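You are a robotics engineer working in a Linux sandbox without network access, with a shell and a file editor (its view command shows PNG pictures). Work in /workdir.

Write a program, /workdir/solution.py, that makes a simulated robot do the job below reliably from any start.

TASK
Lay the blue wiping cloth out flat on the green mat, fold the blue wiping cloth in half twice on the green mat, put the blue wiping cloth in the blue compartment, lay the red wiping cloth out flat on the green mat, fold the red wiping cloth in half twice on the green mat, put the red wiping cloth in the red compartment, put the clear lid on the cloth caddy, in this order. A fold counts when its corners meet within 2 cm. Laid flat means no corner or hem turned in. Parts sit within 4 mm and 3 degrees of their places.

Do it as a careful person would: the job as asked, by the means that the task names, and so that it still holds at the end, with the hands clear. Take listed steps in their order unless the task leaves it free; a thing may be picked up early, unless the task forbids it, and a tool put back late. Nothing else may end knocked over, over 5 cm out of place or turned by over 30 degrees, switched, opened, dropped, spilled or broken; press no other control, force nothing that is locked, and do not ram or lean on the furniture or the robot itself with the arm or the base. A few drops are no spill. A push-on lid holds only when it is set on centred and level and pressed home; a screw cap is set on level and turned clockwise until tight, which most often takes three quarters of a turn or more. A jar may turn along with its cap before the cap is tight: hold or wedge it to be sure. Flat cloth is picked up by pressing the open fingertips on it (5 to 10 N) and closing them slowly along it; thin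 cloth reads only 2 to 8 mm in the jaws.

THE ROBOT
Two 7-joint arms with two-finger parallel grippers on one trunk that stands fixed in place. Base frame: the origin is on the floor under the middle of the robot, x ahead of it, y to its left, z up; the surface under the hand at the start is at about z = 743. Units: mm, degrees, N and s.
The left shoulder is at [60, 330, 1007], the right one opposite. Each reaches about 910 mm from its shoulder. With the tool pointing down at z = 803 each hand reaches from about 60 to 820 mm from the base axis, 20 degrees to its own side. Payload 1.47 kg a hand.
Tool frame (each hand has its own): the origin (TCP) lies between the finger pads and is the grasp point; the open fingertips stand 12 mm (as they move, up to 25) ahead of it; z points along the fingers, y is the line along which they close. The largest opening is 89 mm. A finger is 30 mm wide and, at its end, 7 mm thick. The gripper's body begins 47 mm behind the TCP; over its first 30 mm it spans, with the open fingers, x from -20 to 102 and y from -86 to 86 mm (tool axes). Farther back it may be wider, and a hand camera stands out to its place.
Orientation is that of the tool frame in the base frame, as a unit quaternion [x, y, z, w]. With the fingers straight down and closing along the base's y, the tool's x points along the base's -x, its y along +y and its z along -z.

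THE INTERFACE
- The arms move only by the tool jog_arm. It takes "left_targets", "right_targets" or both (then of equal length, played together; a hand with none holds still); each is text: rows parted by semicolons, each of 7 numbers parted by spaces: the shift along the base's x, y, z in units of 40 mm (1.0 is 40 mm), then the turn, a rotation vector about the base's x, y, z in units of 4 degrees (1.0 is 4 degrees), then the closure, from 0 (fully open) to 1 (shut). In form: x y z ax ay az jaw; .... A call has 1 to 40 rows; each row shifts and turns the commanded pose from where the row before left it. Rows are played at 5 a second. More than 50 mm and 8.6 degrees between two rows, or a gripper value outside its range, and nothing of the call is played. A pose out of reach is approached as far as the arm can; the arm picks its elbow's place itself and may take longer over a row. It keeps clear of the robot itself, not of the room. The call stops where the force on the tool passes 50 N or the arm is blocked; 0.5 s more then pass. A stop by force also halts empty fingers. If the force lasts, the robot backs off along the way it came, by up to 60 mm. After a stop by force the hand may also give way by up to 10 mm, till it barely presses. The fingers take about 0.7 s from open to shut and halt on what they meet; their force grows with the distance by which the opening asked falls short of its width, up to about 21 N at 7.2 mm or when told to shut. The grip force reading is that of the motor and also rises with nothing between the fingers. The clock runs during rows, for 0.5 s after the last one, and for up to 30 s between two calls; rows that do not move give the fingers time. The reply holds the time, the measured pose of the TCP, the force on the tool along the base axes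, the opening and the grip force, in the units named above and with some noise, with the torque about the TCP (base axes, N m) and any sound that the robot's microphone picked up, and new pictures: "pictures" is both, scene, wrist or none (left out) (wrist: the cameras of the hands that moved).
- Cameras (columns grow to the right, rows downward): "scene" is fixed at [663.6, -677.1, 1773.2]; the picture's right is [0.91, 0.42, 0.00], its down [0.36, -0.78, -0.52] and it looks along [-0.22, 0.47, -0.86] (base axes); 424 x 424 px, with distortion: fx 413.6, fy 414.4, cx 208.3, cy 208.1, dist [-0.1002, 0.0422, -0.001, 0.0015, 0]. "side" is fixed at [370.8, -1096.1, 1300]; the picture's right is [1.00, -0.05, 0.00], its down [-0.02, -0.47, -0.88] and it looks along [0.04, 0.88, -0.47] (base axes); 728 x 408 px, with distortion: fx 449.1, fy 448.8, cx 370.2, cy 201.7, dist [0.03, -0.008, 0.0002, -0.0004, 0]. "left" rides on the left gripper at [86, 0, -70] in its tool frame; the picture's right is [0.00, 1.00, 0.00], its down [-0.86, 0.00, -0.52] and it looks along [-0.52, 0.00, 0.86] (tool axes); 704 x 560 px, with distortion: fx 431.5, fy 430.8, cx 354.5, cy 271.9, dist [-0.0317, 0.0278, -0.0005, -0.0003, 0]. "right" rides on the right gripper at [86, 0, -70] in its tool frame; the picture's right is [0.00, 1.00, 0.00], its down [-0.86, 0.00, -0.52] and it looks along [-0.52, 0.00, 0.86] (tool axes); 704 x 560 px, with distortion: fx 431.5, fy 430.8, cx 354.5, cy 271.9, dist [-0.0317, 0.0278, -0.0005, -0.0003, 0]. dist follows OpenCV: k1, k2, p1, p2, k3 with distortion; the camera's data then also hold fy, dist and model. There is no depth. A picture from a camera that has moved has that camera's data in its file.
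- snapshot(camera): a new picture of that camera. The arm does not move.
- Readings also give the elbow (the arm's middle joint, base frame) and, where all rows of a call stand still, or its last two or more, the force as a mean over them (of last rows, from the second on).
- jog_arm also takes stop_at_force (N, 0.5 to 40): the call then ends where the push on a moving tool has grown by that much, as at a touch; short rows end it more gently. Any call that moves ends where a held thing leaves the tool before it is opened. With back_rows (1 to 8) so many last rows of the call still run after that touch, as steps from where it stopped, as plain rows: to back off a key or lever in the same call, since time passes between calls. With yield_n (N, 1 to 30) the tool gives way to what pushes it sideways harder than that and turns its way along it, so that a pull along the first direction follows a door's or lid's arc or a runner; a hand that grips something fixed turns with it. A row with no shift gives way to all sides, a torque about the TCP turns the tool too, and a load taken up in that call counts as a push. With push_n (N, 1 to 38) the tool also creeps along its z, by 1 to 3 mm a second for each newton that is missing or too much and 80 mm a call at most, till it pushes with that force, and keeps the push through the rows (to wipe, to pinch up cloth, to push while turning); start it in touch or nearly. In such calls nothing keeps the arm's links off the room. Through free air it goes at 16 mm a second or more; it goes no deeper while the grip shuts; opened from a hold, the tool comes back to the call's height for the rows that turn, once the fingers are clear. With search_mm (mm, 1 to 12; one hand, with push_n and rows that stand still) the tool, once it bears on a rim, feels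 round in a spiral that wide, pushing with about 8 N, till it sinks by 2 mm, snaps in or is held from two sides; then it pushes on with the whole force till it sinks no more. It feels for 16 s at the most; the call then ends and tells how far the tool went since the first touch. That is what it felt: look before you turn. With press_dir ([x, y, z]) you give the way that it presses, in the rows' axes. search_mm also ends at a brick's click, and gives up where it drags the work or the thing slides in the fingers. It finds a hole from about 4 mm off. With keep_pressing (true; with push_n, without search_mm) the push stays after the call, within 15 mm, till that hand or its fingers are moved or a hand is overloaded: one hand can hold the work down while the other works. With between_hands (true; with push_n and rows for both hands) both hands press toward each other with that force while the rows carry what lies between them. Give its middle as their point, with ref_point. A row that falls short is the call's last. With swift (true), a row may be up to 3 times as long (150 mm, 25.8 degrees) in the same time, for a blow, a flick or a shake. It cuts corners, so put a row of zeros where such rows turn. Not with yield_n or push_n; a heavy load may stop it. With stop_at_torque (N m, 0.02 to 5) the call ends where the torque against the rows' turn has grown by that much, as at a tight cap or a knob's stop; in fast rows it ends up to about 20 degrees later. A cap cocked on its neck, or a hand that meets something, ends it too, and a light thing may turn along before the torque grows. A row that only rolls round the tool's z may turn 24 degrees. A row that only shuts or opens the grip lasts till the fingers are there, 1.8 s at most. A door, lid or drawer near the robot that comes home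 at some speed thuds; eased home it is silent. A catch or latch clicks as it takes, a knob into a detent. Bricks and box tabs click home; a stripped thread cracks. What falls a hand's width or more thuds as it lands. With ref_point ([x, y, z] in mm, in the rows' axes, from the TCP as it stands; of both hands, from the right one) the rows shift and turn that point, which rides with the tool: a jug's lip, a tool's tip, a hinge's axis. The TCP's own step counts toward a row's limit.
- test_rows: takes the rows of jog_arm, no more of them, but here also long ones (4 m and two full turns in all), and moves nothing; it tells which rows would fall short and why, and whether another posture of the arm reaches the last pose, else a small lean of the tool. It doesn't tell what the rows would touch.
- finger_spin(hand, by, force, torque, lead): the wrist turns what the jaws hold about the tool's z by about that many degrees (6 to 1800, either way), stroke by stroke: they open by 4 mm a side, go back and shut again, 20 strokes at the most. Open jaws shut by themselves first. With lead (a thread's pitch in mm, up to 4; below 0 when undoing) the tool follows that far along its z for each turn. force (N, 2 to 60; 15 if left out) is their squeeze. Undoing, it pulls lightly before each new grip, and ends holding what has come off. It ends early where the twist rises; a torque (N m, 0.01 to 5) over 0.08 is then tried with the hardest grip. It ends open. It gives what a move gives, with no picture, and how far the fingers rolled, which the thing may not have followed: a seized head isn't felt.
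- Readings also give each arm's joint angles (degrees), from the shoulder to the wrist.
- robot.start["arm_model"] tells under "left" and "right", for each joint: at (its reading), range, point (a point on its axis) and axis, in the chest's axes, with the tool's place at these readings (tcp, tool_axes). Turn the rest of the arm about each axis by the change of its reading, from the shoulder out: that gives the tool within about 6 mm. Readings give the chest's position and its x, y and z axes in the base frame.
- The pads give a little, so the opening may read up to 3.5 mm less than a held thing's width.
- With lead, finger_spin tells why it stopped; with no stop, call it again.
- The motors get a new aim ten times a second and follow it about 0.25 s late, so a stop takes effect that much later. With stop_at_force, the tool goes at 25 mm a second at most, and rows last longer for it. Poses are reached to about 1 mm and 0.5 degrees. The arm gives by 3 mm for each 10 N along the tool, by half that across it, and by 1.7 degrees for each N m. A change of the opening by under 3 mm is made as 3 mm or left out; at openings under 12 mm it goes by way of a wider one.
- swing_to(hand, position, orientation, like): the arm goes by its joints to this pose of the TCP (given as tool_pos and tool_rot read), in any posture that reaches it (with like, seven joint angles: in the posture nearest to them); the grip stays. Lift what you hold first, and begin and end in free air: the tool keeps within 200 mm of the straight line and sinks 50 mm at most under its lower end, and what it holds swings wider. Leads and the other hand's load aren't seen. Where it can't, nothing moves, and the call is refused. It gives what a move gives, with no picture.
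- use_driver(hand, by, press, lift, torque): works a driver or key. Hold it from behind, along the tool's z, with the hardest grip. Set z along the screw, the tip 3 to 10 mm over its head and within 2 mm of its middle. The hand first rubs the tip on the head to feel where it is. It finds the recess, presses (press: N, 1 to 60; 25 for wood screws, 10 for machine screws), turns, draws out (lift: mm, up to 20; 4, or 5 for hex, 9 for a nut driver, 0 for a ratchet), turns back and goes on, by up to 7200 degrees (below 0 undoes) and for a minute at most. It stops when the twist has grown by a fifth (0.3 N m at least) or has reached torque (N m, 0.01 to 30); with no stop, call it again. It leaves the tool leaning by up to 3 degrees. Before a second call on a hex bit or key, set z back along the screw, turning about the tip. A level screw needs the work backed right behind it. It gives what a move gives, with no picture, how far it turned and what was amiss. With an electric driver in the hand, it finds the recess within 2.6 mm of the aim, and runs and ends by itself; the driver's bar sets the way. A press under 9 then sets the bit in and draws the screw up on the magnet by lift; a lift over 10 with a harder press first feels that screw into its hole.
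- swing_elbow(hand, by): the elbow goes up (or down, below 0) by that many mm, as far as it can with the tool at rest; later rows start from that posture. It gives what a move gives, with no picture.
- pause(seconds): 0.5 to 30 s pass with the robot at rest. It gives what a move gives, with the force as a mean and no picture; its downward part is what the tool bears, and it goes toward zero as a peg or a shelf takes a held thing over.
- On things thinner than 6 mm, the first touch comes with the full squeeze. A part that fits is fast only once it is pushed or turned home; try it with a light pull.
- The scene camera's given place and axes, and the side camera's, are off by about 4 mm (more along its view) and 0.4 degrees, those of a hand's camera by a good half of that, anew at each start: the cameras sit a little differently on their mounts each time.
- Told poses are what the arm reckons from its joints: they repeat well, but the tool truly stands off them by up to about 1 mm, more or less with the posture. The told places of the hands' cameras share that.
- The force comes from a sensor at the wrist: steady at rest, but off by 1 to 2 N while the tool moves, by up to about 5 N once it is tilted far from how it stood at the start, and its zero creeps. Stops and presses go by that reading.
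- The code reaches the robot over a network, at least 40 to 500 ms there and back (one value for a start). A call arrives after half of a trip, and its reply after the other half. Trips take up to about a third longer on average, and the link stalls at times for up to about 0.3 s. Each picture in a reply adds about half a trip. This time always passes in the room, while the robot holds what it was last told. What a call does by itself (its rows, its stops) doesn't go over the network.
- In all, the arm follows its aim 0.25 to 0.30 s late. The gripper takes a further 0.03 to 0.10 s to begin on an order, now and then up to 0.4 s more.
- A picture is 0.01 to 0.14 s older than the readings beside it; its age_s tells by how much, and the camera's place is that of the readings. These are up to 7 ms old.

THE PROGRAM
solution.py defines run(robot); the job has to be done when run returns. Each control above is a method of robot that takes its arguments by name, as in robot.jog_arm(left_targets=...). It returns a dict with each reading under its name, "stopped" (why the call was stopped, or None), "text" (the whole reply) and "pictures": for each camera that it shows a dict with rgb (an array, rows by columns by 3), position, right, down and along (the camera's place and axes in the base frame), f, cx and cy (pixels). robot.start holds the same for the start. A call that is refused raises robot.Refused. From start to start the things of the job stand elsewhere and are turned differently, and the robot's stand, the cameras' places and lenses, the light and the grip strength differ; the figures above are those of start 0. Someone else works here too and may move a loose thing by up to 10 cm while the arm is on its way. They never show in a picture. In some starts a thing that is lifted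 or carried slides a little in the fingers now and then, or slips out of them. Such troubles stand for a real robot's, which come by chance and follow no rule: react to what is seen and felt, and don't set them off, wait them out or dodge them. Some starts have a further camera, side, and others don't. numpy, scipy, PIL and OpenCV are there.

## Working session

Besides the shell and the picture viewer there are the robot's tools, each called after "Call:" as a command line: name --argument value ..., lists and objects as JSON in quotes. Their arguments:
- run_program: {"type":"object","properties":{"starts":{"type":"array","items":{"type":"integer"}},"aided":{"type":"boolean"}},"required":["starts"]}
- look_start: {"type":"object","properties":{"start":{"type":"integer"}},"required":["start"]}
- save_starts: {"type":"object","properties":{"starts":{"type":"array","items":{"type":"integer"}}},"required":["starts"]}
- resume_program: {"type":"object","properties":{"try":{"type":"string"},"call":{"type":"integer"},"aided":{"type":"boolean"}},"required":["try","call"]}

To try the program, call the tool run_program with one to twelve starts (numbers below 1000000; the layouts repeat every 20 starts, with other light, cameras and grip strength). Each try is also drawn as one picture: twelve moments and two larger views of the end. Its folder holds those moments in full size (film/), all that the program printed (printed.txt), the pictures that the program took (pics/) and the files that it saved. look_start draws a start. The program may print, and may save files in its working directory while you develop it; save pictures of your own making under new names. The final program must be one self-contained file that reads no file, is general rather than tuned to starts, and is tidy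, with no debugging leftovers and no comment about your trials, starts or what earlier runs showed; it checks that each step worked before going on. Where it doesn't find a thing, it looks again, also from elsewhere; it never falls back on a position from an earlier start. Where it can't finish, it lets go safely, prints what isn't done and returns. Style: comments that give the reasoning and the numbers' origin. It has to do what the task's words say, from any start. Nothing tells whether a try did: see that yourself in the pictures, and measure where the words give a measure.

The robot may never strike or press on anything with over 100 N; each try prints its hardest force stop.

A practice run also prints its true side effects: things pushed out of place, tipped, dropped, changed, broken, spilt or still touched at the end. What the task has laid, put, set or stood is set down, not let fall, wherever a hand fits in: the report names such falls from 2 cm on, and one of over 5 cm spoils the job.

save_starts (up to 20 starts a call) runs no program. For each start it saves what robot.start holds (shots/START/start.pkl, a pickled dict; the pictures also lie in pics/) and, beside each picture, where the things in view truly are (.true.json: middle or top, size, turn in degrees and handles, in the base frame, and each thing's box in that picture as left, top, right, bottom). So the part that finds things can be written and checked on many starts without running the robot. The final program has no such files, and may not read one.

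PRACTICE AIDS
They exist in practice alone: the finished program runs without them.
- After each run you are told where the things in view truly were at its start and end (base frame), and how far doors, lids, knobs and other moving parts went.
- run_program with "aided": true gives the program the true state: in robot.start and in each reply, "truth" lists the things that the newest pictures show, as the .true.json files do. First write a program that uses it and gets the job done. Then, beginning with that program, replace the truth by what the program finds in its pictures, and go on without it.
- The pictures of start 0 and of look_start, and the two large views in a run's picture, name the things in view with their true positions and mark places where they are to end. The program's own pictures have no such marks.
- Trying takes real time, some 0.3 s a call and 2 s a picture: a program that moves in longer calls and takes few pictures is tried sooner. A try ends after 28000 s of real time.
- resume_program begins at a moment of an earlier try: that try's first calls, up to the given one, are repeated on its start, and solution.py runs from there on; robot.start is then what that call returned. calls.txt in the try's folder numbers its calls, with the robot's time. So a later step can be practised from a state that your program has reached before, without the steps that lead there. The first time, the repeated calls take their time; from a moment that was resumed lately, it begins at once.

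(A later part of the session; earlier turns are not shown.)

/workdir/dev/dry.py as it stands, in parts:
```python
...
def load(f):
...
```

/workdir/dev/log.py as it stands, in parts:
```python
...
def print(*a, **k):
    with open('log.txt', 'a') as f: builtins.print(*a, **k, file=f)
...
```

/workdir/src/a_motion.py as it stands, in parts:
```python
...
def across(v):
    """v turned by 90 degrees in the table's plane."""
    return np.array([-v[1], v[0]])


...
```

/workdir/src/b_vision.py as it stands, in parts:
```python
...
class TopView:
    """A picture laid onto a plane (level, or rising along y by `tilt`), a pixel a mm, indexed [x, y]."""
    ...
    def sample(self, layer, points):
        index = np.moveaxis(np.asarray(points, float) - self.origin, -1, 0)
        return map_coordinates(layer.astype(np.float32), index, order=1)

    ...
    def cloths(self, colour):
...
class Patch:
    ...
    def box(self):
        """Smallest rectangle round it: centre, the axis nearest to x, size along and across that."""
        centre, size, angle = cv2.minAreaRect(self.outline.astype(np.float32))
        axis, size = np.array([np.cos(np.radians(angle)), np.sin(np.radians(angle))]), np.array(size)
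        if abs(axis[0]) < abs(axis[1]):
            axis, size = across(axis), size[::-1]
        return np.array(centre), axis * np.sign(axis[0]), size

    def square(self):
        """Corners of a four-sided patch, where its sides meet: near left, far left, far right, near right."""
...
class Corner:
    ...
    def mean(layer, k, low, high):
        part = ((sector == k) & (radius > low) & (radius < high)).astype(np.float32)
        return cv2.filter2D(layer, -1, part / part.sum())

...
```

View /workdir/t.png

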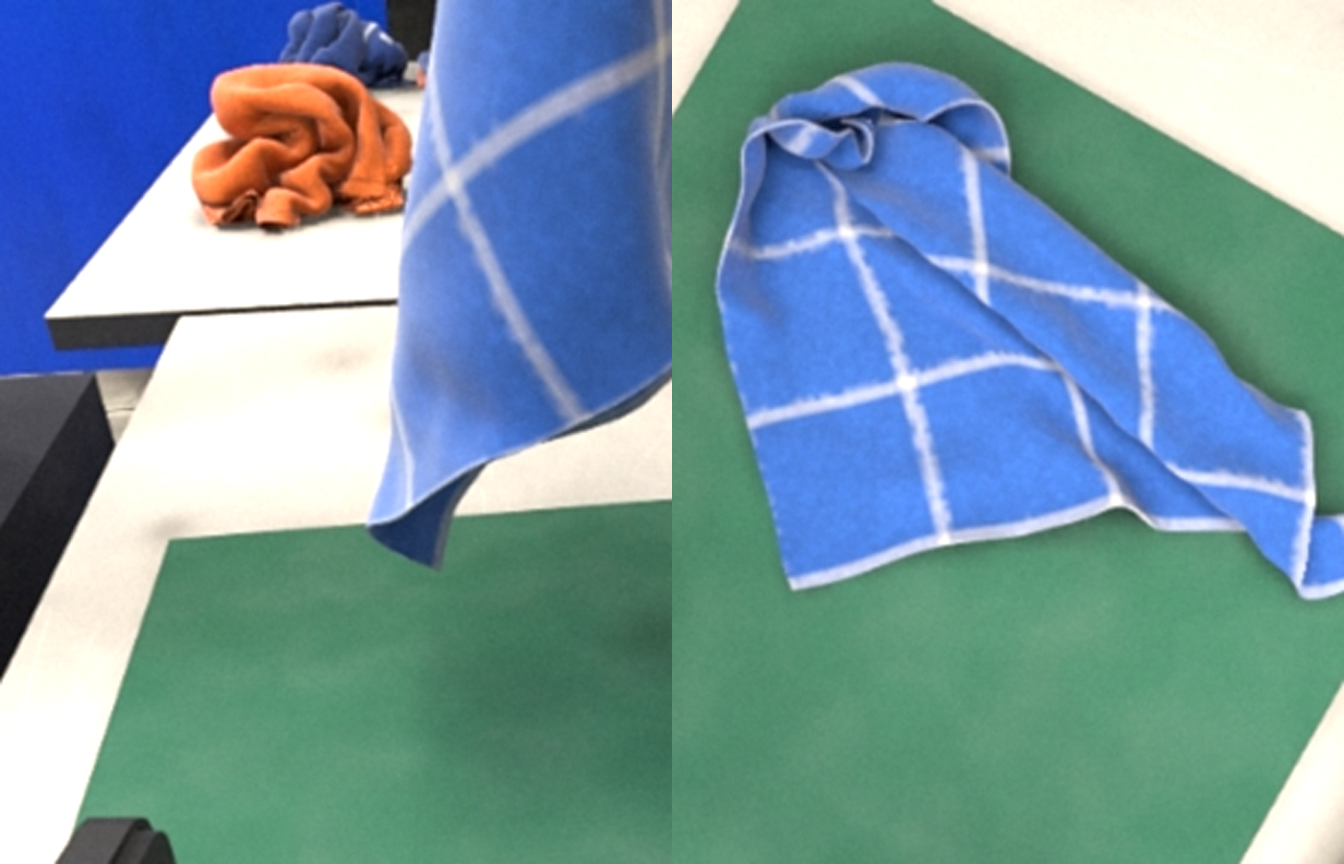

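```bash
cd /workdir
cat > dev/e9.py <<'EOF'
import sys, pickle, glob
exec(''.join(open(f).read() for f in sorted(glob.glob('/workdir/src/*.py'))))
import matplotlib
EOF
python3 -c "import matplotlib" ; python3 - <<'EOF'
import sys, pickle, glob
exec(''.join(open(f).read() for f in sorted(glob.glob('/workdir/src/*.py'))))
np.set_printoptions(linewidth=200, precision=1, suppress=True)
for d in sorted(glob.glob('/workdir/runs/026_*')):
    n=0
    for f in sorted(glob.glob(d+'/k_*.pkl')):
        shot,t,tips,col,T=pickle.load(open(f,'rb'))
        if not t or t.get('lies_open',0)<0.945 or shot['along'][2]>-0.9: continue
        k=np.array(t['own_corners'])[:,:2]; c=k.mean(0)
        v=TopView(shot,c,(200,200)); P=v.cloths(col)
        if not P or not P[0].whole: continue
        P=P[0]; centre,axis,size=P.box()
        out=[]
        for a in (axis,across(axis)):
            u=np.arange(-150,150.1,0.5); w=np.concatenate([np.arange(-50,-15,2.),np.arange(15,50,2.)])
            pts=centre+u[:,None,None]*a+w[:,None]*across(a)
            g=np.median(v.sample(v.greyness,pts),1)
            pk=[]
            for m in (-68.5,0,68.5):
                s=abs(u-m)<16; gg=g[s]-np.median(g[s]); gg=np.clip(gg-0.4*gg.max(),0,None); pk.append((gg*u[s]).sum()/gg.sum())
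            out.append(np.array(pk))
        print(f[-21:], 'sq-truth', P.square().mean(0)-c, 'size', size, 'truth side %.0f'%np.mean(np.linalg.norm(k-np.roll(k,1,0),axis=1)), 'stripes', *out, 'd', np.diff(out[0]), np.diff(out[1]))
        n+=1
        if n>=2: break
EOF
```

```text
s/026_start0/k_19.pkl sq-truth [-2.3  0.7] size [281.8 280. ] truth side 265 stripes [-72.7  -3.4  65. ] [-66.4   3.4  70.6] d [69.3 68.4] [69.8 67.2]
s/026_start1/k_06.pkl sq-truth [-1.4  0.8] size [277. 285.] truth side 266 stripes [-66.4   3.4  72.1] [-71.9  -2.8  67.4] d [69.8 68.7] [69.1 70.2]
s/026_start1/k_10.pkl sq-truth [2.3 3.6] size [279.5 282.6] truth side 270 stripes [-65.7   4.3  71.7] [-71.8  -3.2  66.7] d [70.  67.4] [68.6 69.8]
/026_start10/k_07.pkl sq-truth [-2.2 -1.2] size [275.9 279.6] truth side 266 stripes [-65.9   3.   70.9] [-71.2  -3.1  65.6] d [68.9 67.9] [68.  68.7]
/026_start10/k_08.pkl sq-truth [-5.2 -0.9] size [274.6 274.9] truth side 268 stripes [-67.7   1.1  69. ] [-69.6  -3.3  64.6] d [68.8 67.9] [66.3 67.9]
/026_start11/k_15.pkl sq-truth [4.7 3. ] size [277.3 278.1] truth side 268 stripes [-69.4  -0.6  65.9] [-65.3   2.5  70.2] d [68.8 66.5] [67.8 67.7]
/026_start11/k_18.pkl sq-truth [-1.2  3.3] size [277.6 278.1] truth side 273 stripes [-70.7  -1.5  65.5] [-66.4   2.5  70.3] d [69.2 67. ] [68.9 67.8]
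/026_start12/k_07.pkl sq-truth [0.9 1.6] size [275.4 281.3] truth side 267 stripes [-69.   -2.2  65.2] [-66.5   2.9  71.7] d [66.8 67.4] [69.4 68.7]
/026_start14/k_08.pkl sq-truth [ 1.7 -0.5] size [279.  282.1] truth side 271 stripes [-66.7  -0.4  68.3] [-71.4  -4.6  63.4] d [66.3 68.7] [66.8 68. ]
/026_start14/k_12.pkl sq-truth [5.8 0.6] size [278.2 279.1] truth side 270 stripes [-65.    2.2  70.5] [-70.7  -3.7  66. ] d [67.2 68.3] [67.  69.7]
/026_start16/k_08.pkl sq-truth [ 5.4 -4.1] size [276.2 282.6] truth side 267 stripes [-67.8   1.3  68.6] [-71.1  -2.8  66. ] d [69.1 67.3] [68.2 68.8]
/026_start16/k_25.pkl sq-truth [ 7.2 -0.2] size [276.2 279.2] truth side 269 stripes [-64.9   4.9  71.3] [-71.6  -3.1  67.1] d [69.8 66.4] [68.5 70.2]
s/026_start3/k_12.pkl sq-truth [ 4.6 10.2] size [281.8 285.8] truth side 268 stripes [-71.3  -1.8  65.9] [-69.2   1.1  71.1] d [69.5 67.8] [70.4 70. ]
s/026_start3/k_13.pkl sq-truth [5.  9.5] size [283.3 285.1] truth side 269 stripes [-72.6  -1.8  66.9] [-68.1   1.3  70.8] d [70.8 68.7] [69.4 69.5]
s/026_start4/k_29.pkl sq-truth [6.3 3.8] size [276.  275.1] truth side 265 stripes [-65.3   4.   72. ] [-68.   -1.6  67. ] d [69.2 68. ] [66.3 68.6]
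s/026_start5/k_08.pkl sq-truth [ 0.1 -1.8] size [274.9 282.6] truth side 265 stripes [-68.2   1.4  70.3] [-72.8  -4.2  66.3] d [69.6 68.9] [68.6 70.4]
s/026_start5/k_09.pkl sq-truth [ 4.5 -1.5] size [281.5 279.6] truth side 271 stripes [-66.1   4.1  73.3] [-71.1  -2.9  67.4] d [70.2 69.2] [68.2 70.2]
s/026_start7/k_08.pkl sq-truth [-4.9 -2.9] size [277.9 279.4] truth side 270 stripes [-68.1   1.2  70. ] [-71.2  -4.3  64.7] d [69.3 68.8] [66.9 69. ]
s/026_start7/k_09.pkl sq-truth [-5.7 -2.9] size [279.2 277.5] truth side 270 stripes [-68.6   0.2  68.7] [-71.6  -4.4  64.3] d [68.9 68.5] [67.2 68.7]Traceback (most recent call last):
  File "<string>", line 1, in <module>
    import matplotlib
ModuleNotFoundError: No module named 'matplotlib'
```

```bash
cd /workdir/runs && cat > ../dev/unf.py <<'EOF'
import sys,re,glob,numpy as np
for f in sorted(glob.glob('/workdir/runs/%s_*/log.txt'%sys.argv[1])):
    L=open(f).read().splitlines(); out=None; last=0
    for l in L:
        m=re.search(r'pic (\d+)',l)
        if m: last=int(m.group(1))
        if '>> unfurl' in l: out=[f.split('/')[-2][4:], l.split()[0], 'k%d'%last, l.split()[-1]]; continue
        if out is None: continue
        if 'pinch' in l:
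            out.append('| k%d '%last+re.search(r'pinch (\w)',l).group(1)+' w'+re.search(r' w([\d.]+)',l).group(1)+' F'+re.search(r'F \[\(([\d.]+)',l).group(1))
        if ' hang l' in l and len(re.findall(r'[lr]\(',l))==1:
            z=float(re.search(r'l\(-?\d+,-?\d+,(\d+)',l).group(1)); out.append('z%d'%z)
        if l.startswith('span'): out.append(l)
        if 'Trouble:' in l: out.append('TROUBLE '+l.split(':')[1][:30]); print(*out); out=None; continue
        if 'seen' in l: out.append('=> '+re.search(r'area ([\d.]+)',l).group(1)); print(*out); out=None
EOF
python3 ../dev/unf.py 026
```

```text
start0 7s k2 0.29 | k2 l w2.8 F6.7 z350 | k4 r w0.0 F5.5 TROUBLE  the right hand holds no cloth
start0 56s k6 0.35 | k6 l w3.7 F4.9 z217 => 0.237
start0 85s k10 0.25 | k10 l w3.2 F10.2 z286 | k12 r w3.9 F6.9 span 241 => 0.438
start0 131s k13 0.42 | k13 l w2.8 F3.3 z310 | k15 r w2.8 F5.5 span 331 | k16 l w2.8 F2.8 span 227 => 0.870
start0 329s k25 0.25 | k25 l w2.3 F8.1 z243 | k27 r w2.8 F2.6 span 237 => 0.352
start0 376s k28 0.34 | k28 l w3.7 F5.5 z238 => 0.296
start0 407s k32 0.31 | k32 l w2.3 F6.4 z316 | k34 r w3.9 F5.3 span 289 | k35 l w0.0 F3.0 TROUBLE  the left hand holds no cloth
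start1 8s k2 0.27 | k2 l w2.8 F5.9 z303 | k4 r w2.8 F2.2 span 173 => 0.765
start1 220s k14 0.54 | k14 l w9.2 F4.8 z304 | k16 r w2.8 F3.1 span 277 | k17 l w3.2 F3.2 span 193 => 0.569
start10 8s k2 0.3 | k2 l w2.4 F5.5 z329 | k4 r w2.1 F5.6 span 317 | k5 l w2.8 F2.5 span 232 => 0.877
start10 331s k17 0.31 | k17 l w2.8 F7.2 z217 => 0.244
start10 364s k21 0.26 | k21 l w0.0 F8.2 TROUBLE  the left hand holds no cloth
start10 378s k22 0.28 | k22 l w0.0 F9.9 TROUBLE  the left hand holds no cloth
start10 394s k23 0.28 | k23 l w2.8 F8.1 z305 | k25 r w3.1 F2.9 span 187 => 0.745
start11 8s k2 0.3 | k2 l w4.0 F6.3 z284 | k4 r w0.0 F7.0 TROUBLE  the right hand holds no cloth
start11 58s k5 0.29 | k5 l w4.4 F6.2 z326 | k7 r w2.0 F6.0 span 180 => 0.559
start11 116s k8 0.57 | k8 l w2.4 F4.6 z278 | k10 r w2.8 F4.8 span 281 | k11 l w2.8 F4.1 span 312 | k12 r w2.4 F6.8 span 226 => 0.918
start11 454s k24 0.24 | k24 l w2.0 F8.2 z267 | k26 r w2.4 F5.7 span 275 | k27 l w2.4 F3.4 span 223 => 0.730
start12 10s k2 0.3 | k2 l w4.1 F5.7 z306 | k4 r w2.4 F4.0 span 278 | k5 l w2.4 F3.6 span 201 => 0.778
start12 178s k13 0.26 | k13 l w4.3 F10.3 z216 => 0.237
start12 208s k17 0.25 | k17 l w2.9 F6.2 z216 => 0.267
start12 238s k21 0.27 | k21 l w2.4 F6.7 z310 | k23 r w2.4 F3.3 span 299 | k24 l w3.6 F4.9 span 213 => 0.481
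start12 358s k27 0.47 | k27 l w2.9 F7.4 z336 | k29 r w3.1 F4.1 span 315 | k30 l w2.4 F5.2 span 204 => 0.603
start13 8s k2 0.27 | k2 l w3.1 F5.3 z218 => 0.279
start13 38s k6 0.3 | k6 l w2.4 F6.7 z290 | k8 r w2.4 F4.8 span 302 => 0.500
start13 93s k10 0.5 | k10 l w3.1 F3.7 z218 => 0.296
start13 130s k14 0.31 | k14 l w2.7 F5.4 z319 | k16 r w2.4 F3.3 span 280 | k17 l w2.7 F3.7 span 206 => 0.851
start13 361s k27 0.29 | k27 l w2.4 F4.9 z302 | k29 r w35.7 F4.9 => 0.376
start13 409s k30 0.37 | k30 l w4.1 F6.4 z309 | k32 r w2.7 F3.8 span 226 => 0.608
start14 8s k2 0.27 | k2 l w2.0 F7.2 z318 | k4 r w2.9 F3.2 span 324 | k5 l w2.3 F3.5 span 209 => 0.745
start14 349s k20 0.5 | k20 l w2.3 F9.6 z392 | k22 r w2.9 F3.7 span 335 | k23 l w2.9 F2.8 span 230 => 0.758
start16 11s k3 0.29 | k3 l w2.9 F4.3 z352 | k5 r w2.9 F3.8 span 323 | k6 l w2.9 F2.3 span 238 => 0.830
start16 192s k12 0.47 | k12 l w2.9 F5.6 TROUBLE  the hands would touch each ot
start16 263s k15 0.44 | k15 l w3.9 F9.1 z280 | k17 r w2.3 F3.6 span 261 | k18 l w2.1 F3.6 span 214 => 0.458
start3 12s k3 0.3 | k3 l w2.7 F3.2 z334 | k5 r w0.9 F4.7 TROUBLE  the right hand holds no cloth
start3 62s k7 0.35 | k7 l w2.7 F5.4 z298 | k9 r w4.8 F7.9 span 216 => 0.467
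start3 317s k19 0.44 | k19 l w4.4 F8.0 z268 | k21 r w9.5 F8.0 span 242 => 0.559
start4 8s k2 0.27 | k2 l w5.5 F9.1 z254 | k4 r w2.7 F2.3 span 225 => 0.321
start4 56s k5 0.33 | k5 l w2.7 F4.7 z373 => 0.385
start4 93s k9 0.42 | k9 l w2.7 F4.4 z306 | k11 r w2.7 F5.3 span 302 | k12 l w2.3 F5.2 span 314 | k13 r w2.7 F2.9 span 215 => 0.739
start5 9s k2 0.27 | k2 l w3.2 F8.8 z269 | k4 r w4.0 F4.2 span 232 => 0.486
start5 250s k13 0.5 | k13 l w4.0 F6.6 z236 | k15 r w2.9 F3.8 span 181 => 0.439
start5 364s k18 0.68 | k18 l w2.5 F3.0 z299 | k20 r w4.0 F5.4 span 171 => 0.479
start5 422s k21 0.48 | k21 l w2.9 F4.5 z350 | k23 r w4.0 F4.3 span 333 | k24 l w3.2 F4.4 span 137 TROUBLE  the hands hold the cloth too 
start7 9s k2 0.29 | k2 l w2.3 F6.4 z382 | k4 r w2.3 F3.8 span 318 | k5 l w2.6 F3.2 span 238 => 0.779
```

```bash
cd /workdir && R=130 python3 dev/show.py 4 340 runs/026_start0/k_{02,06,10,25}.pkl runs/026_start1/k_02.pkl runs/026_start11/k_{02,05}.pkl runs/026_start12/k_02.pkl runs/026_start13/k_{02,06,10,27}.pkl runs/026_start4/k_02.pkl runs/026_start5/k_02.pkl runs/026_start3/k_03.pkl runs/026_start7/k_02.pkl
```

```text
(no output)
```

View /workdir/t.png

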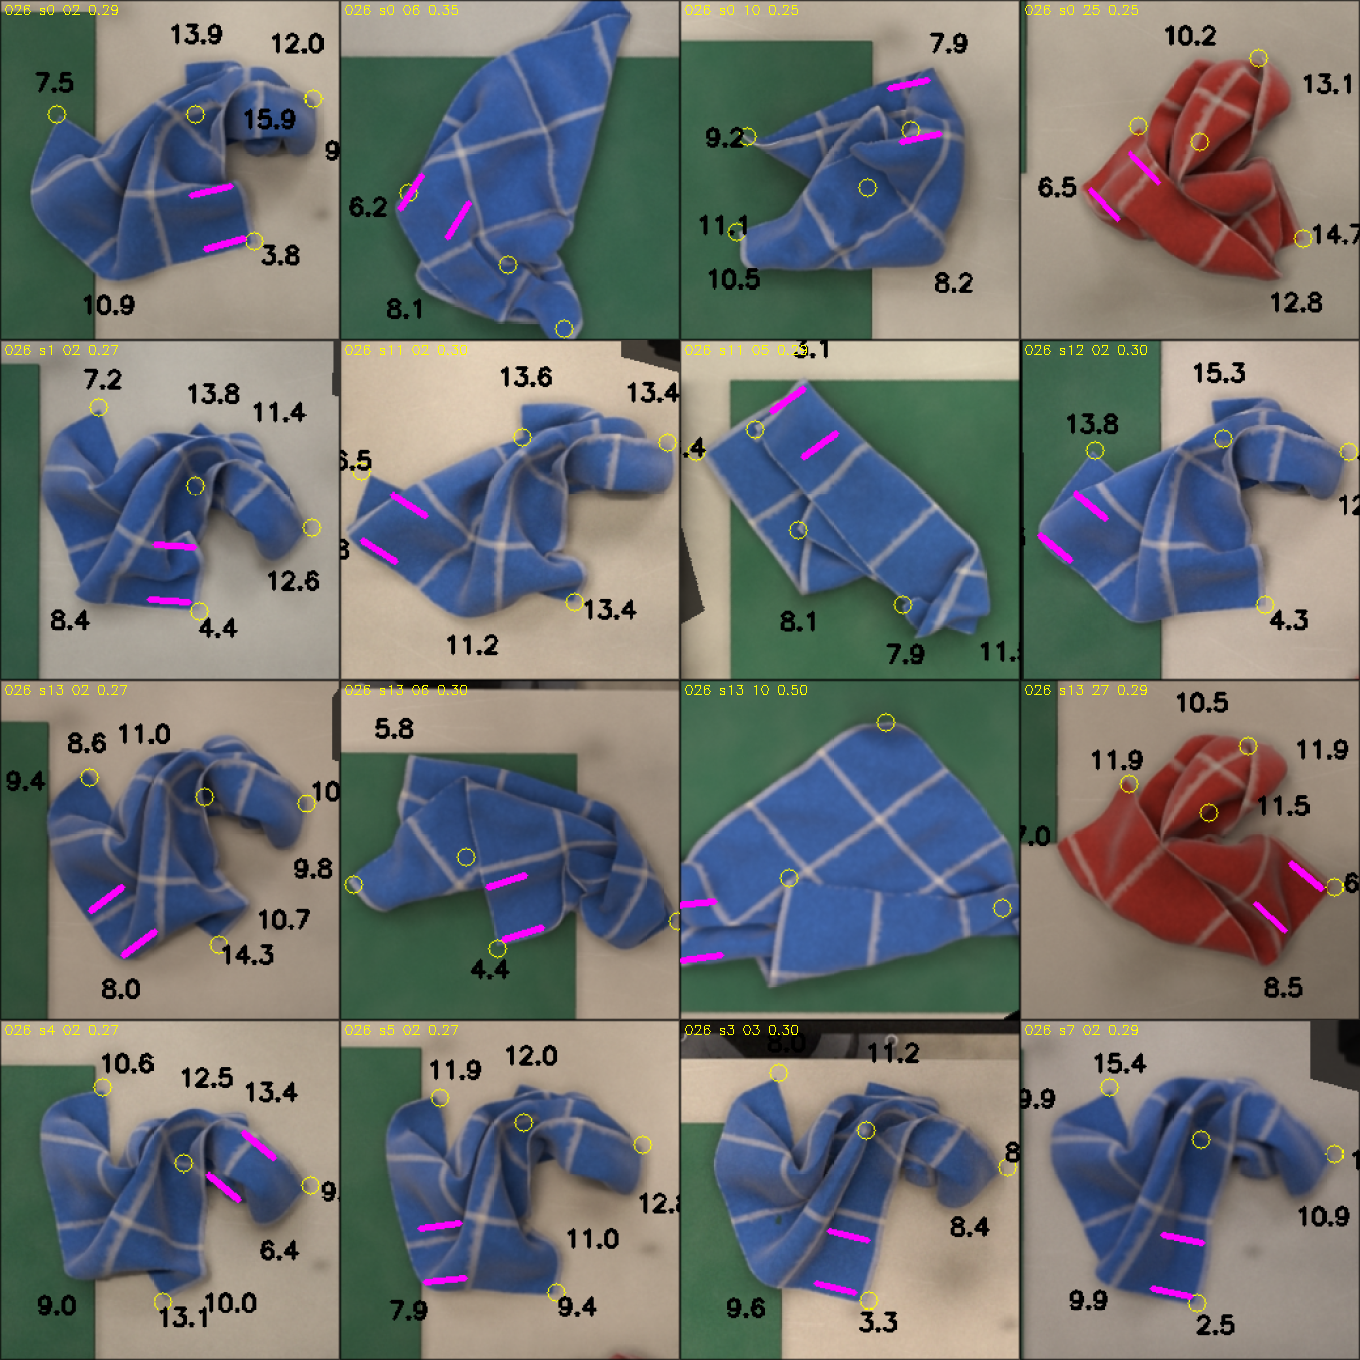

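```bash
cd /workdir && R=170 python3 dev/show.py 4 340 runs/026_start0/k_{04,08,12,27,30,34}.pkl runs/026_start1/k_04.pkl runs/026_start11/k_{04,07}.pkl runs/026_start13/k_{04,29}.pkl runs/026_start3/k_{05,09}.pkl runs/026_start4/k_{04,07}.pkl runs/026_start5/k_04.pkl
```

```text
(no output)
```

View /workdir/t.png

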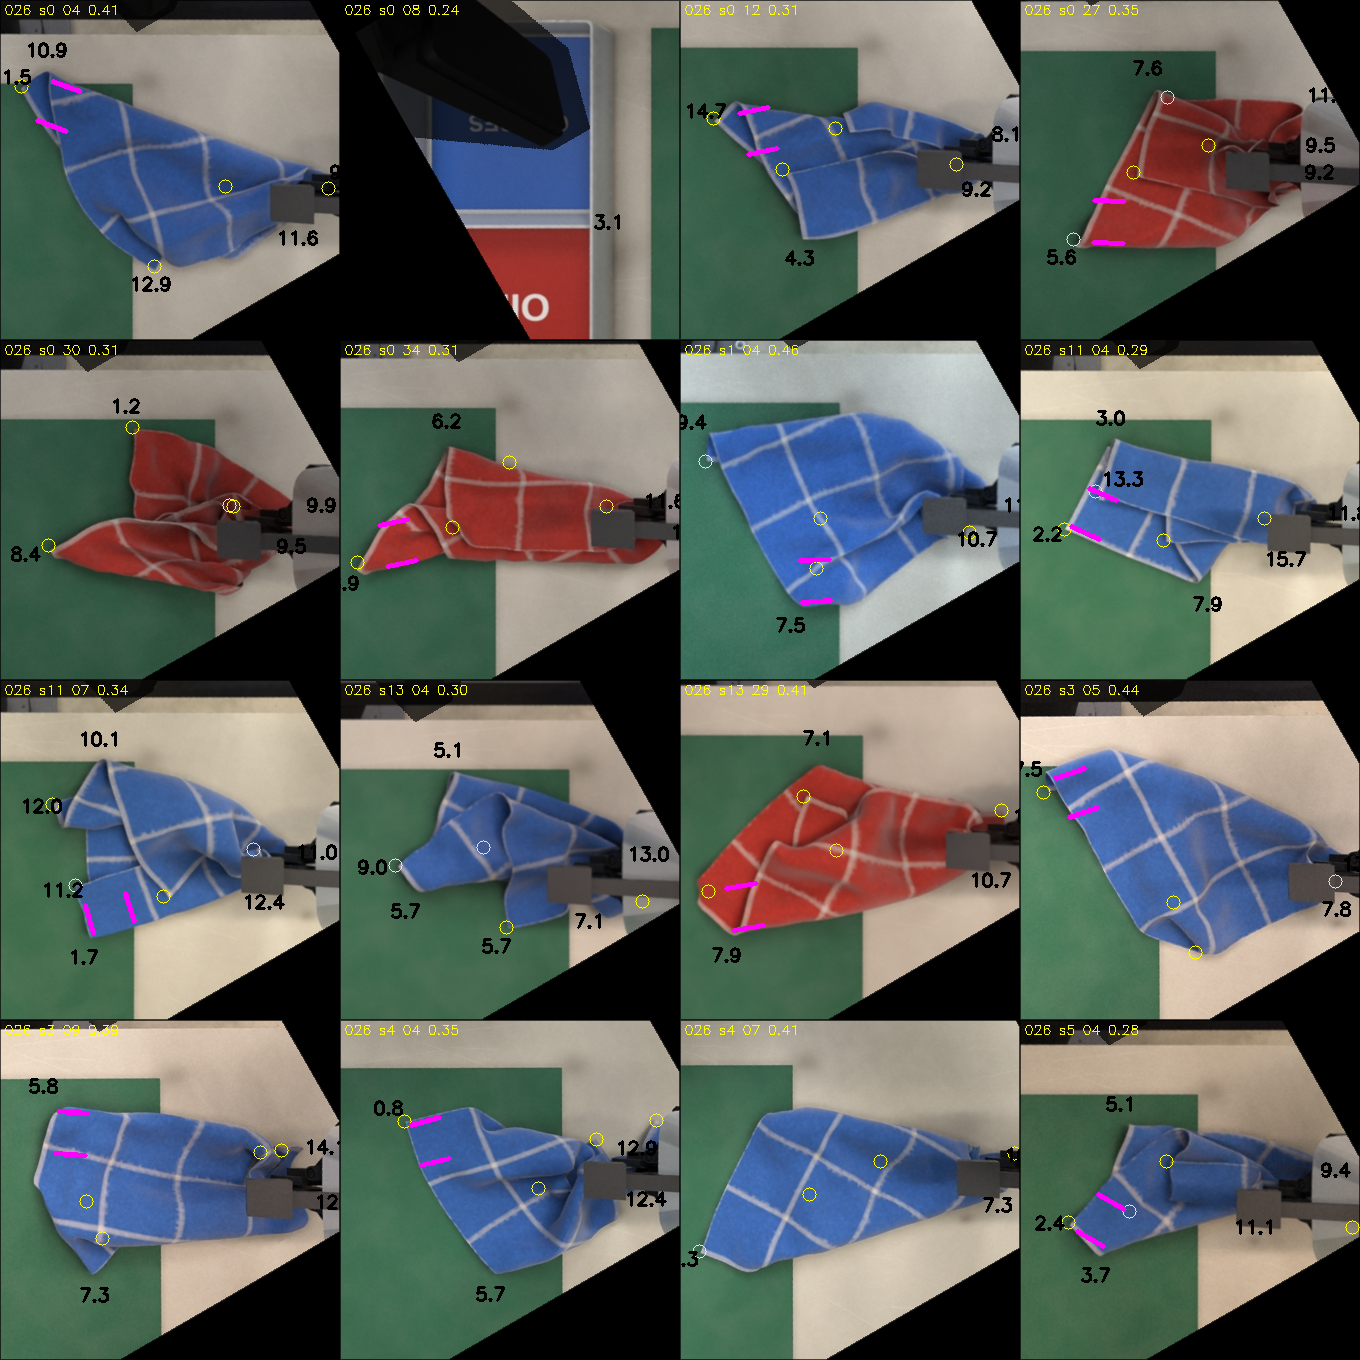

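```bash
cd /workdir/runs && sed -n 98,160p 026_start13/log.txt | cut -c1-260; grep -v " $" 026_start13/times.txt | grep -v "real [0-9.]* *$" | head; grep -n -B8 -A3 "would touch each" 026_start16/log.txt | tail -16 | cut -c1-200; grep -h SHORT 026_*/log.txt | grep -v "^$" | cut -c1-250 | sort | uniq | head -20
```

```text
377s    hang l(350,-114,302)w2.4 312,-130,98 423,-114,12 358,-83,85 336,-94,276 0.14
383s    laid l(351,336,8)w2.4 310,161,10 405,66,1 364,194,1 325,359,-2 0.4
387s pic 29 right 310,161,10 405,66,1 364,194,1 324,359,-2 0.41
SHORT {'right': ([420, 102, 759, -260, 0, 0, 36], [324, 62, 965, -171, 25, 0, 36], [112, 85, -122, 103, -101, -95, 175])} [[38, 604, 1121], [-4, -44, 1058]]
SHORT {'right': ([420, 102, 759, -260, 0, 0, 36], [326, 62, 965, -171, 25, 0, 36], [111, 85, -122, 103, -101, -95, 175])} [[67, 349, 1304], [-4, -44, 1059]]
SHORT {'right': ([420, 102, 759, -260, 0, 0, 36], [327, 60, 964, -172, 25, 0, 36], [111, 85, -122, 103, -101, -94, 176])} [[67, 349, 1304], [-3, -44, 1058]]
     pinch r [420, 102] y-260 w35.7 F [(4.9, -1.3)]
                ~~~~~^^^^^^^^^^^^^^^^^^^^^
  File "solution.py", line 231, in move
    raise FellShort("an arm fell short of its way")
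<run_path>.FellShort: an arm fell short of its way
398s >> recover 310,162,10 405,66,1 364,194,1 324,359,-2 0.41
409s pic 30 right 309,-10,9 330,-142,-2 371,-17,1 432,87,3 0.37
     seen sides [174, 283, 125, 177] cut 33 dent 26 area 0.376 at [370, -22] -19
     hem way None
409s >> unfurl 309,-10,9 330,-142,-2 371,-17,1 432,87,3 0.37
     pinch l [441, 75] y70 w4.1 F [(6.4, 1.6)]
424s pic 31 right 423,88,182 477,27,88 471,118,198 440,94,375 0.13
427s    hang l(351,-113,309)w4.1 336,-113,118 387,-156,29 376,-75,135 350,-106,312 0.14
432s    laid l(351,347,5)w4.1 293,186,2 427,89,10 371,294,-2 351,354,8 0.32
437s pic 32 right 293,187,2 427,90,10 371,295,-2 351,354,8 0.31
     pinch r [336, 158] y-27 w2.7 F [(3.8, 2.3)]
span 226
SHORT {'left': ([185, 153, 979, 90, 0, 0, 0], [249, 234, 942, 90, 0, 0, 0], [-124, 61, 158, 158, -19, 82, -42]), 'right': ([185, -73, 979, -270, 0, 0, 0], [245, 12, 939, -171, 0, 0, 0], [117, 64, -104, 108, -119, -95, 175])} [[-52, 534, 1193], [-11, -76, 1146]
                ~~~~~^^^^^^^^^^^^^^^^^^^^^
  File "solution.py", line 231, in move
    raise FellShort("an arm fell short of its way")
<run_path>.FellShort: an arm fell short of its way
454s >> recover 213,34,160 194,1,72 260,212,14 248,240,201 0.16
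461s pic 33 right 385,-75,9 305,-108,1 270,141,6 431,153,14 0.59
     seen sides [207, 242, 164, 285] cut 21 dent 14 area 0.608 at [375, 32] +8
     hem way -1
SHORT {'left': ([293, 127, 759, 97, 0, 0, 36], [351, 299, 880, 92, 0, 0, 36], [-130, 41, 138, 155, -30, 62, -56]), 'right': ([325, -92, 759, -263, 0, 0, 36], [359, -24, 975, -186, 22, 0, 36], [106, 81, -122, 109, -109, -95, 175])} [[-19, 477, 1254], [25, -44, 
SHORT {'left': ([293, 127, 759, 97, 0, 0, 36], [346, 281, 876, 93, 0, 0, 36], [-149, 34, 159, 157, -14, 56, -66]), 'right': ([325, -92, 759, -263, 0, 0, 36], [359, -25, 974, -186, 21, 0, 36], [106, 81, -122, 109, -109, -94, 176])} [[-35, 408, 1278], [25, -43, 
SHORT {'left': ([293, 127, 759, 97, 0, 0, 36], [340, 266, 872, 94, 0, 0, 36], [-157, 32, 170, 158, -7, 54, -68]), 'right': ([325, -92, 759, -263, 0, 0, 36], [358, -26, 973, -186, 21, 0, 36], [106, 81, -122, 110, -109, -94, 175])} [[-41, 383, 1282], [24, -43, 1
     pinch l [293, 127] y97 w36.0 r [325, -92] y-263 w35.7 F [(3.8, 2.3)]
                ~~~~~^^^^^^^^^^^^^^^^^^^^^
  File "solution.py", line 231, in move
    raise FellShort("an arm fell short of its way")
<run_path>.FellShort: an arm fell short of its way
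471s >> recover 385,-75,9 305,-108,1 270,141,6 431,153,14 0.59
477s pic 34 right 385,-75,9 305,-108,1 270,141,6 431,153,14 0.59
     seen sides [209, 243, 164, 285] cut 21 dent 14 area 0.614 at [377, 32] +8
     hem way -1
SHORT {'left': ([294, 128, 759, 97, 0, 0, 36], [346, 282, 876, 95, 0, 0, 36], [-140, 36, 150, 156, -20, 58, -59]), 'right': ([326, -91, 759, -263, 0, 0, 36], [324, -32, 974, -186, 21, 0, 36], [112, 82, -124, 115, -112, -95, 176])} [[-27, 437, 1271], [-7, -49, 
SHORT {'left': ([294, 128, 759, 97, 0, 0, 36], [340, 267, 873, 95, 0, 0, 36], [-142, 35, 155, 158, -17, 56, -58]), 'right': ([326, -91, 759, -263, 0, 0, 36], [324, -33, 972, -186, 21, 0, 36], [112, 82, -123, 116, -112, -94, 175])} [[-28, 428, 1274], [-8, -49, 
SHORT {'left': ([294, 128, 759, 97, 0, 0, 36], [336, 253, 869, 95, 0, 0, 36], [-146, 33, 162, 158, -12, 54, -59]), 'right': ([326, -91, 759, -263, 0, 0, 36], [324, -34, 971, -187, 21, 1, 36], [112, 82, -123, 116, -112, -94, 176])} [[-31, 410, 1279], [-8, -49, 
     pinch l [294, 128] y97 w36.0 r [326, -91] y-263 w36.4 F [(3.8, 2.3)]
                ~~~~~^^^^^^^^^^^^^^^^^^^^^
  File "solution.py", line 231, in move
    raise FellShort("an arm fell short of its way")
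<run_path>.FellShort: an arm fell short of its way
487s >> recover 385,-75,9 305,-108,1 270,141,6 431,153,14 0.59
493s pic 35 right 385,-75,9 305,-108,1 270,141,6 431,153,14 0.59
     seen sides [209, 243, 164, 285] cut 21 dent 14 area 0.613 at [376, 32] +8
     hem way -1
SHORT {'left': ([294, 128, 759, 97, 0, 0, 36], [345, 281, 876, 96, 0, 0, 36], [-140, 36, 150, 157, -20, 57, -57]), 'right': ([326, -91, 759, -263, 0, 0, 36], [325, -32, 974, -186, 21, 0, 36], [112, 82, -123, 115, -112, -95, 175])} [[-29, 438, 1270], [-6, -49, 
SHORT {'left': ([294, 128, 759, 97, 0, 0, 36], [340, 267, 873, 96, 0, 0, 36], [-142, 36, 155, 158, -17, 56, -57]), 'right': ([326, -91, 759, -263, 0, 0, 36], [325, -33, 973, -186, 21, 0, 36], [112, 82, -123, 115, -112, -95, 176])} [[-30, 429, 1273], [-6, -48, 
SHORT {'left': ([294, 128, 759, 97, 0, 0, 36], [336, 253, 870, 96, 0, 0, 36], [-147, 34, 162, 159, -12, 54, -59]), 'right': ([326, -91, 759, -263, 0, 0, 36], [325, -33, 972, -186, 21, 0, 36], [112, 82, -123, 115, -112, -94, 175])} [[-32, 410, 1278], [-6, -48, 
     pinch l [294, 128] y97 w36.0 r [326, -91] y-263 w35.4 F [(3.8, 2.3)]
                ~~~~~^^^^^^^^^^^^^^^^^^^^^
  File "solution.py", line 231, in move
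    raise FellShort("an arm fell short of its way")
jog_arm 73.4 sim 3.6 real 30.0 stopped in row 14 (left hand): the force on the tool changed by as much as was asked; the commanded pose now lies on the row's line, as far along as the tool got
jog_arm 166.6 sim 2.6 real 9.6 stopped in row 9 (left hand): the force on the tool passed its limit at 50 N (the readings are from after the stop); the commanded pose is now the measured one
jog_arm 189.6 sim 1.7 real 5.9 stopped in row 5 (right hand): the force on the tool changed by as much as was asked; the commanded pose now lies on the row's line, as far along as the tool got
jog_arm 448.8 sim 2.2 real 12.0 stopped in row 7 (left hand): the force on the tool changed by as much as was asked; the commanded pose now lies on the row's line, as far along as the tool got
53-187s << lay_by_hem 384,226,1 386,-47,1 418,85,2 402,209,1 0.47
54-192s pic 12 right 384,226,1 386,-47,1 418,85,2 402,209,1 0.47
55-     seen sides [134, 260, 137, 287] cut 15 dent 12 area 0.467 at [453, 91] +2
56-     hem way -1
57-192s >> unfurl 384,226,1 386,-47,1 418,85,2 402,209,1 0.47
58-     pinch l [415, -30] y92 w2.9 F [(5.6, 1.6)]
59-                ~~~~~^^^^^^^^^^^^^^^^^^^^^
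60-  File "solution.py", line 210, in move
61:    raise Trouble("the hands would touch each other")
62:<run_path>.Trouble: the hands would touch each other
63-204s >> recover 384,226,1 409,-45,4 418,85,3 402,209,1 0.44
64-211s pic 13 right 373,267,2 474,42,1 445,146,1 394,255,1 0.42
65-     seen sides [143, 257, 127, 234] cut 26 dent 25 area 0.411 at [475, 165] +18
SHORT {'left': ([185, 153, 979, 90, 0, 0, 0], [249, 234, 942, 90, 0, 0, 0], [-124, 61, 158, 158, -19, 82, -42]), 'right': ([185, -73, 979, -270, 0, 0, 0], [245, 12, 939, -171, 0, 0, 0], [117, 64, -104, 108, -119, -95, 175])} [[-52, 534, 1193], [-11, 
SHORT {'left': ([293, 127, 759, 97, 0, 0, 36], [340, 266, 872, 94, 0, 0, 36], [-157, 32, 170, 158, -7, 54, -68]), 'right': ([325, -92, 759, -263, 0, 0, 36], [358, -26, 973, -186, 21, 0, 36], [106, 81, -122, 110, -109, -94, 175])} [[-41, 383, 1282], [
SHORT {'left': ([293, 127, 759, 97, 0, 0, 36], [346, 281, 876, 93, 0, 0, 36], [-149, 34, 159, 157, -14, 56, -66]), 'right': ([325, -92, 759, -263, 0, 0, 36], [359, -25, 974, -186, 21, 0, 36], [106, 81, -122, 109, -109, -94, 176])} [[-35, 408, 1278], 
SHORT {'left': ([293, 127, 759, 97, 0, 0, 36], [351, 299, 880, 92, 0, 0, 36], [-130, 41, 138, 155, -30, 62, -56]), 'right': ([325, -92, 759, -263, 0, 0, 36], [359, -24, 975, -186, 22, 0, 36], [106, 81, -122, 109, -109, -95, 175])} [[-19, 477, 1254], 
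SHORT {'left': ([294, 127, 759, 97, 0, 0, 36], [336, 252, 869, 97, 0, 0, 36], [-145, 34, 161, 158, -13, 54, -56]), 'right': ([326, -92, 759, -263, 0, 0, 36], [326, -34, 971, -186, 21, 0, 36], [112, 82, -124, 116, -111, -94, 175])} [[-29, 413, 1279], 
SHORT {'left': ([294, 127, 759, 97, 0, 0, 36], [340, 268, 872, 97, 0, 0, 36], [-148, 34, 160, 158, -13, 55, -60]), 'right': ([327, -92, 759, -263, 0, 0, 36], [324, -32, 973, -186, 21, 0, 36], [112, 82, -123, 115, -112, -95, 175])} [[-34, 409, 1278], 
SHORT {'left': ([294, 127, 759, 97, 0, 0, 36], [341, 266, 872, 97, 0, 0, 36], [-141, 35, 154, 158, -18, 56, -55]), 'right': ([326, -92, 759, -263, 0, 0, 36], [325, -31, 972, -186, 21, 0, 36], [112, 82, -124, 116, -111, -94, 175])} [[-26, 431, 1273], 
SHORT {'left': ([294, 127, 759, 97, 0, 0, 36], [345, 281, 876, 97, 0, 0, 36], [-143, 36, 153, 157, -18, 57, -59]), 'right': ([327, -92, 759, -263, 0, 0, 36], [324, -30, 975, -185, 21, 0, 36], [112, 82, -124, 115, -112, -94, 175])} [[-32, 428, 1273], 
SHORT {'left': ([294, 127, 759, 97, 0, 0, 36], [346, 281, 876, 97, 0, 0, 36], [-138, 37, 149, 156, -22, 58, -55]), 'right': ([326, -92, 759, -263, 0, 0, 36], [325, -30, 973, -186, 21, 0, 36], [112, 82, -124, 115, -111, -95, 176])} [[-25, 443, 1269], 
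SHORT {'left': ([294, 127, 759, 97, 0, 0, 36], [351, 298, 880, 97, 0, 0, 36], [-142, 37, 149, 156, -21, 58, -59]), 'right': ([327, -92, 759, -263, 0, 0, 36], [324, -30, 976, -186, 21, 0, 36], [112, 82, -124, 114, -112, -95, 176])} [[-32, 438, 1269], 
SHORT {'left': ([294, 128, 759, 97, 0, 0, 36], [335, 253, 869, 97, 0, 0, 36], [-147, 33, 162, 158, -12, 54, -58]), 'right': ([326, -91, 759, -263, 0, 0, 36], [324, -34, 972, -187, 21, 0, 36], [112, 82, -124, 116, -112, -94, 175])} [[-31, 409, 1279], 
SHORT {'left': ([294, 128, 759, 97, 0, 0, 36], [335, 253, 870, 97, 0, 0, 36], [-145, 34, 161, 158, -13, 54, -57]), 'right': ([326, -92, 759, -263, 0, 0, 36], [323, -33, 972, -186, 21, 0, 36], [112, 82, -123, 115, -112, -95, 175])} [[-30, 414, 1278], 
SHORT {'left': ([294, 128, 759, 97, 0, 0, 36], [336, 252, 869, 97, 0, 0, 36], [-147, 33, 162, 158, -12, 54, -57]), 'right': ([327, -91, 759, -263, 0, 0, 36], [324, -32, 971, -186, 21, 0, 36], [112, 82, -123, 116, -111, -94, 175])} [[-31, 409, 1279], 
SHORT {'left': ([294, 128, 759, 97, 0, 0, 36], [336, 253, 869, 95, 0, 0, 36], [-146, 33, 162, 158, -12, 54, -59]), 'right': ([326, -91, 759, -263, 0, 0, 36], [324, -34, 971, -187, 21, 1, 36], [112, 82, -123, 116, -112, -94, 176])} [[-31, 410, 1279], 
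SHORT {'left': ([294, 128, 759, 97, 0, 0, 36], [336, 253, 870, 96, 0, 0, 36], [-147, 34, 162, 159, -12, 54, -59]), 'right': ([326, -91, 759, -263, 0, 0, 36], [325, -33, 972, -186, 21, 0, 36], [112, 82, -123, 115, -112, -94, 175])} [[-32, 410, 1278], 
SHORT {'left': ([294, 128, 759, 97, 0, 0, 36], [340, 267, 872, 97, 0, 0, 36], [-141, 36, 154, 158, -18, 56, -56]), 'right': ([326, -92, 759, -263, 0, 0, 36], [323, -31, 973, -186, 21, 0, 36], [112, 82, -123, 115, -112, -95, 176])} [[-27, 431, 1273], 
SHORT {'left': ([294, 128, 759, 97, 0, 0, 36], [340, 267, 872, 97, 0, 0, 36], [-142, 35, 155, 158, -17, 56, -56]), 'right': ([326, -91, 759, -263, 0, 0, 36], [324, -32, 972, -186, 21, 0, 36], [112, 82, -124, 116, -111, -95, 175])} [[-28, 426, 1274], 
SHORT {'left': ([294, 128, 759, 97, 0, 0, 36], [340, 267, 872, 97, 0, 0, 36], [-142, 35, 155, 158, -17, 56, -56]), 'right': ([327, -91, 759, -263, 0, 0, 36], [324, -32, 973, -186, 21, 0, 36], [112, 82, -124, 115, -112, -95, 175])} [[-28, 426, 1275], 
SHORT {'left': ([294, 128, 759, 97, 0, 0, 36], [340, 267, 873, 95, 0, 0, 36], [-142, 35, 155, 158, -17, 56, -58]), 'right': ([326, -91, 759, -263, 0, 0, 36], [324, -33, 972, -186, 21, 0, 36], [112, 82, -123, 116, -112, -94, 175])} [[-28, 428, 1274], 
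SHORT {'left': ([294, 128, 759, 97, 0, 0, 36], [340, 267, 873, 96, 0, 0, 36], [-142, 36, 155, 158, -17, 56, -57]), 'right': ([326, -91, 759, -263, 0, 0, 36], [325, -33, 973, -186, 21, 0, 36], [112, 82, -123, 115, -112, -95, 176])} [[-30, 429, 1273], 
```

```bash
cd /workdir && cat dev/fk.py; python3 - <<'EOF'
import pickle
s=pickle.load(open('/workdir/shots/0/start.pkl','rb'))
for h in ('left','right'):
    m=s['arm_model'][h]
    print(h, m if not isinstance(m,dict) else {k:v for k,v in m.items() if k!='joints'})
    for j in m.get('joints',[]): print('  ',j)
EOF
```

```text
import pickle, numpy as np
from scipy.spatial.transform import Rotation
M = pickle.load(open('/workdir/shots/0/start.pkl','rb'))['arm_model']
def fk(h, q):
    m = M[h]; pts = np.array(m['point'] + [m['tcp']], float); ax = np.array(m['axis'], float); T = np.array(m['tool_axes']).T
    for j in range(7):
        R = Rotation.from_rotvec(ax[j] / np.linalg.norm(ax[j]) * np.radians(q[j] - m['at'][j])).as_matrix()
        pts[j+1:] = pts[j] + (pts[j+1:] - pts[j]) @ R.T; ax[j+1:] = ax[j+1:] @ R.T; T = R @ T
    return pts + [0, 0, 1007], T
def segd(a, b, c, d):
    t = np.linspace(0, 1, 30)[:, None]
    D = np.linalg.norm((a + t * (b - a))[:, None] - (c + t * (d - c))[None], axis=2)
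    i = np.unravel_index(D.argmin(), D.shape)
    return D.min(), i[0] / 29, i[1] / 29
def report(ql, qr):
    L, TL = fk('left', ql); R, TR = fk('right', qr)
    names = {'upper': (0, 3), 'fore': (3, 4), 'wrist': (4, 6), 'hand': (6, 7)}
    print(' L', *[np.round(L[i]).astype(int) for i in (3, 4, 6, 7)]); print(' R', *[np.round(R[i]).astype(int) for i in (3, 4, 6, 7)])
    out = sorted((*segd(L[a], L[b], R[c], R[d]), n, m) for n, (a, b) in names.items() for m, (c, d) in names.items())
    print('   ', ['%s-%s %.0f (%.1f %.1f)' % (o[3], o[4], o[0], o[1], o[2]) for o in out[:3]])
if __name__ == '__main__':
    report([34, -1, 12, 131, 3, 42, -16], [-94, -70, 95, 112, 73, 78, 67])
    report([23, -14, 20, 138, 4, 35, 3], [-94, -70, 95, 112, 73, 78, 67])
    report([12, -5, 31, 134, 8, 41, -25], [-97, -71, 96, 108, 73, 79, 68])
    report([3, -18, 39, 139, 18, 35, -9], [-97, -71, 96, 108, 73, 79, 68])
    report([18, 20, 29, 111, -13, 52, -36], [-94, -48, 106, 120, 56, 60, -109])
    print('ok')
    report([8, 26, 23, 113, -15, 44, -50], [-58, -52, 102, 122, 61, 63, -79])
    report([100, 23, -47, 132, 0, 21, -122], [-113, -43, 132, 97, 39, 77, 5])
    report([60, -36, 7, 142, 4, 74, -25], [-25, -91, 36, 147, 41, 117, 86])
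    report([41, 29, -11, 106, 8, 46, -65], [-94, -70, 95, 112, 73, 78, 67])
    report([120, -14, -70, 138, -48, 62, -97], [-115, -41, 138, 84, 54, 79, 15])
left {'at': [81.89, -40.63, -48.31, 126.51, -29.33, 84.04, -135.23], 'range': [[-175.0, 175.0], [-116.0, 118.0], [-175.0, 175.0], [-3.0, 181.0], [-175.0, 175.0], [-95.0, 178.0], [-175.0, 175.0]], 'point': [[60.0, 330.0, 0.0], [60.0, 330.0, 0.0], [33.1, 518.9, 222.4], [75.6, 498.2, 245.1], [349.1, 280.2, 276.9], [349.1, 280.2, 276.9], [403.2, 226.7, 180.0]], 'axis': [[0.0, 0.0, -1.0], [0.99, 0.1411, 0.0], [0.0919, -0.6446, -0.7589], [0.5785, 0.6549, -0.4863], [-0.7061, 0.7005, 0.1034], [0.7044, 0.7098, 0.0011], [-0.0011, -0.0005, 1.0]], 'slides': [False, False, False, False, False, False, False], 'tcp': [403.3, 226.8, 30.2], 'tool_axes': [[-1.0, 0.0001, -0.0011], [0.0001, 1.0, 0.0005], [0.0011, 0.0005, -1.0]]}
right {'at': [40.61, -12.8, -2.17, 111.27, -0.49, 81.54, -141.46], 'range': [[-175.0, 175.0], [-116.0, 118.0], [-175.0, 175.0], [-3.0, 181.0], [-175.0, 175.0], [-95.0, 178.0], [-175.0, 175.0]], 'point': [[60.0, -330.0, 0.0], [60.0, -330.0, 0.0], [10.7, -372.3, 285.7], [50.9, -340.5, 297.3], [325.1, -122.7, 323.5], [325.1, -122.7, 323.5], [384.5, -75.3, 226.5]], 'axis': [[0.0, 0.0, 1.0], [-0.6509, 0.7591, 0.0], [-0.1682, -0.1442, 0.9752], [-0.6224, 0.7826, 0.0084], [0.7734, 0.6166, -0.1474], [-0.6234, 0.7819, 0.0], [-0.0002, -0.0002, -1.0]], 'slides': [False, False, False, False, False, False, False], 'tcp': [384.4, -75.3, 76.7], 'tool_axes': [[-1.0, -0.0005, 0.0002], [-0.0005, 1.0, -0.0002], [-0.0002, -0.0002, -1.0]]}
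```

```bash
cd /workdir/runs && grep -n "50 N" 026_*/times.txt | cut -c1-120; sed -n 44,56p 026_start13/log.txt | cut -c1-200; grep -n "16[0-9]\.[0-9]" 026_start13/calls.txt | cut -c1-400 | head; head -5 026_start13/calls.txt | cut -c1-300
```

```text
026_start13/times.txt:54:jog_arm 166.6 sim 2.6 real 9.6 stopped in row 9 (left hand): the force on the tool passed its l
144s    hang l(350,-116,319)w2.7 372,-56,82 372,-84,11 328,-171,142 399,-127,310 0.14
150s    laid l(350,353,8)w2.7 375,236,-2 360,96,1 325,199,13 398,351,26 0.45
153s pic 16 right 375,236,-2 360,96,1 325,199,13 398,351,27 0.45
     pinch r [354, 126] y-300 w2.4 F [(3.3, 1.5)]
span 280
170s    hang l(184,180,195)w2.7 r(185,-100,196)w2.4 200,14,11 190,-121,182 246,72,60 235,181,176 0.2
175s    laid l(541,180,4)w3.1 r(540,-100,2)w2.4 364,24,4 554,-121,1 499,91,1 555,141,8 0.48
180s pic 17 left 353,6,4 554,-121,1 493,84,1 534,127,1 0.5
     pinch l [380, 15] y145 w2.7 F [(3.7, 1.9)]
span 206
193s    hang l(706,143,233)w2.7 r(706,-63,235)w2.4 695,158,230 714,-82,223 693,-76,34 687,143,3 0.14
198s    laid l(360,142,3)w2.7 r(359,-63,3)w2.4 349,157,1 373,-83,1 568,-100,4 567,170,1 0.76
205s pic 18 right 291,145,1 368,-98,1 583,-76,4 545,184,1 0.85
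68:68 161.4 s jog_arm
69:69 164.0 s jog_arm
70:70 166.6 s jog_arm
71:71 169.6 s jog_arm
1 2.8 s jog_arm
2 4.6 s jog_arm
3 4.9 s snapshot
4 8.4 s jog_arm
5 8.7 s snapshot
```

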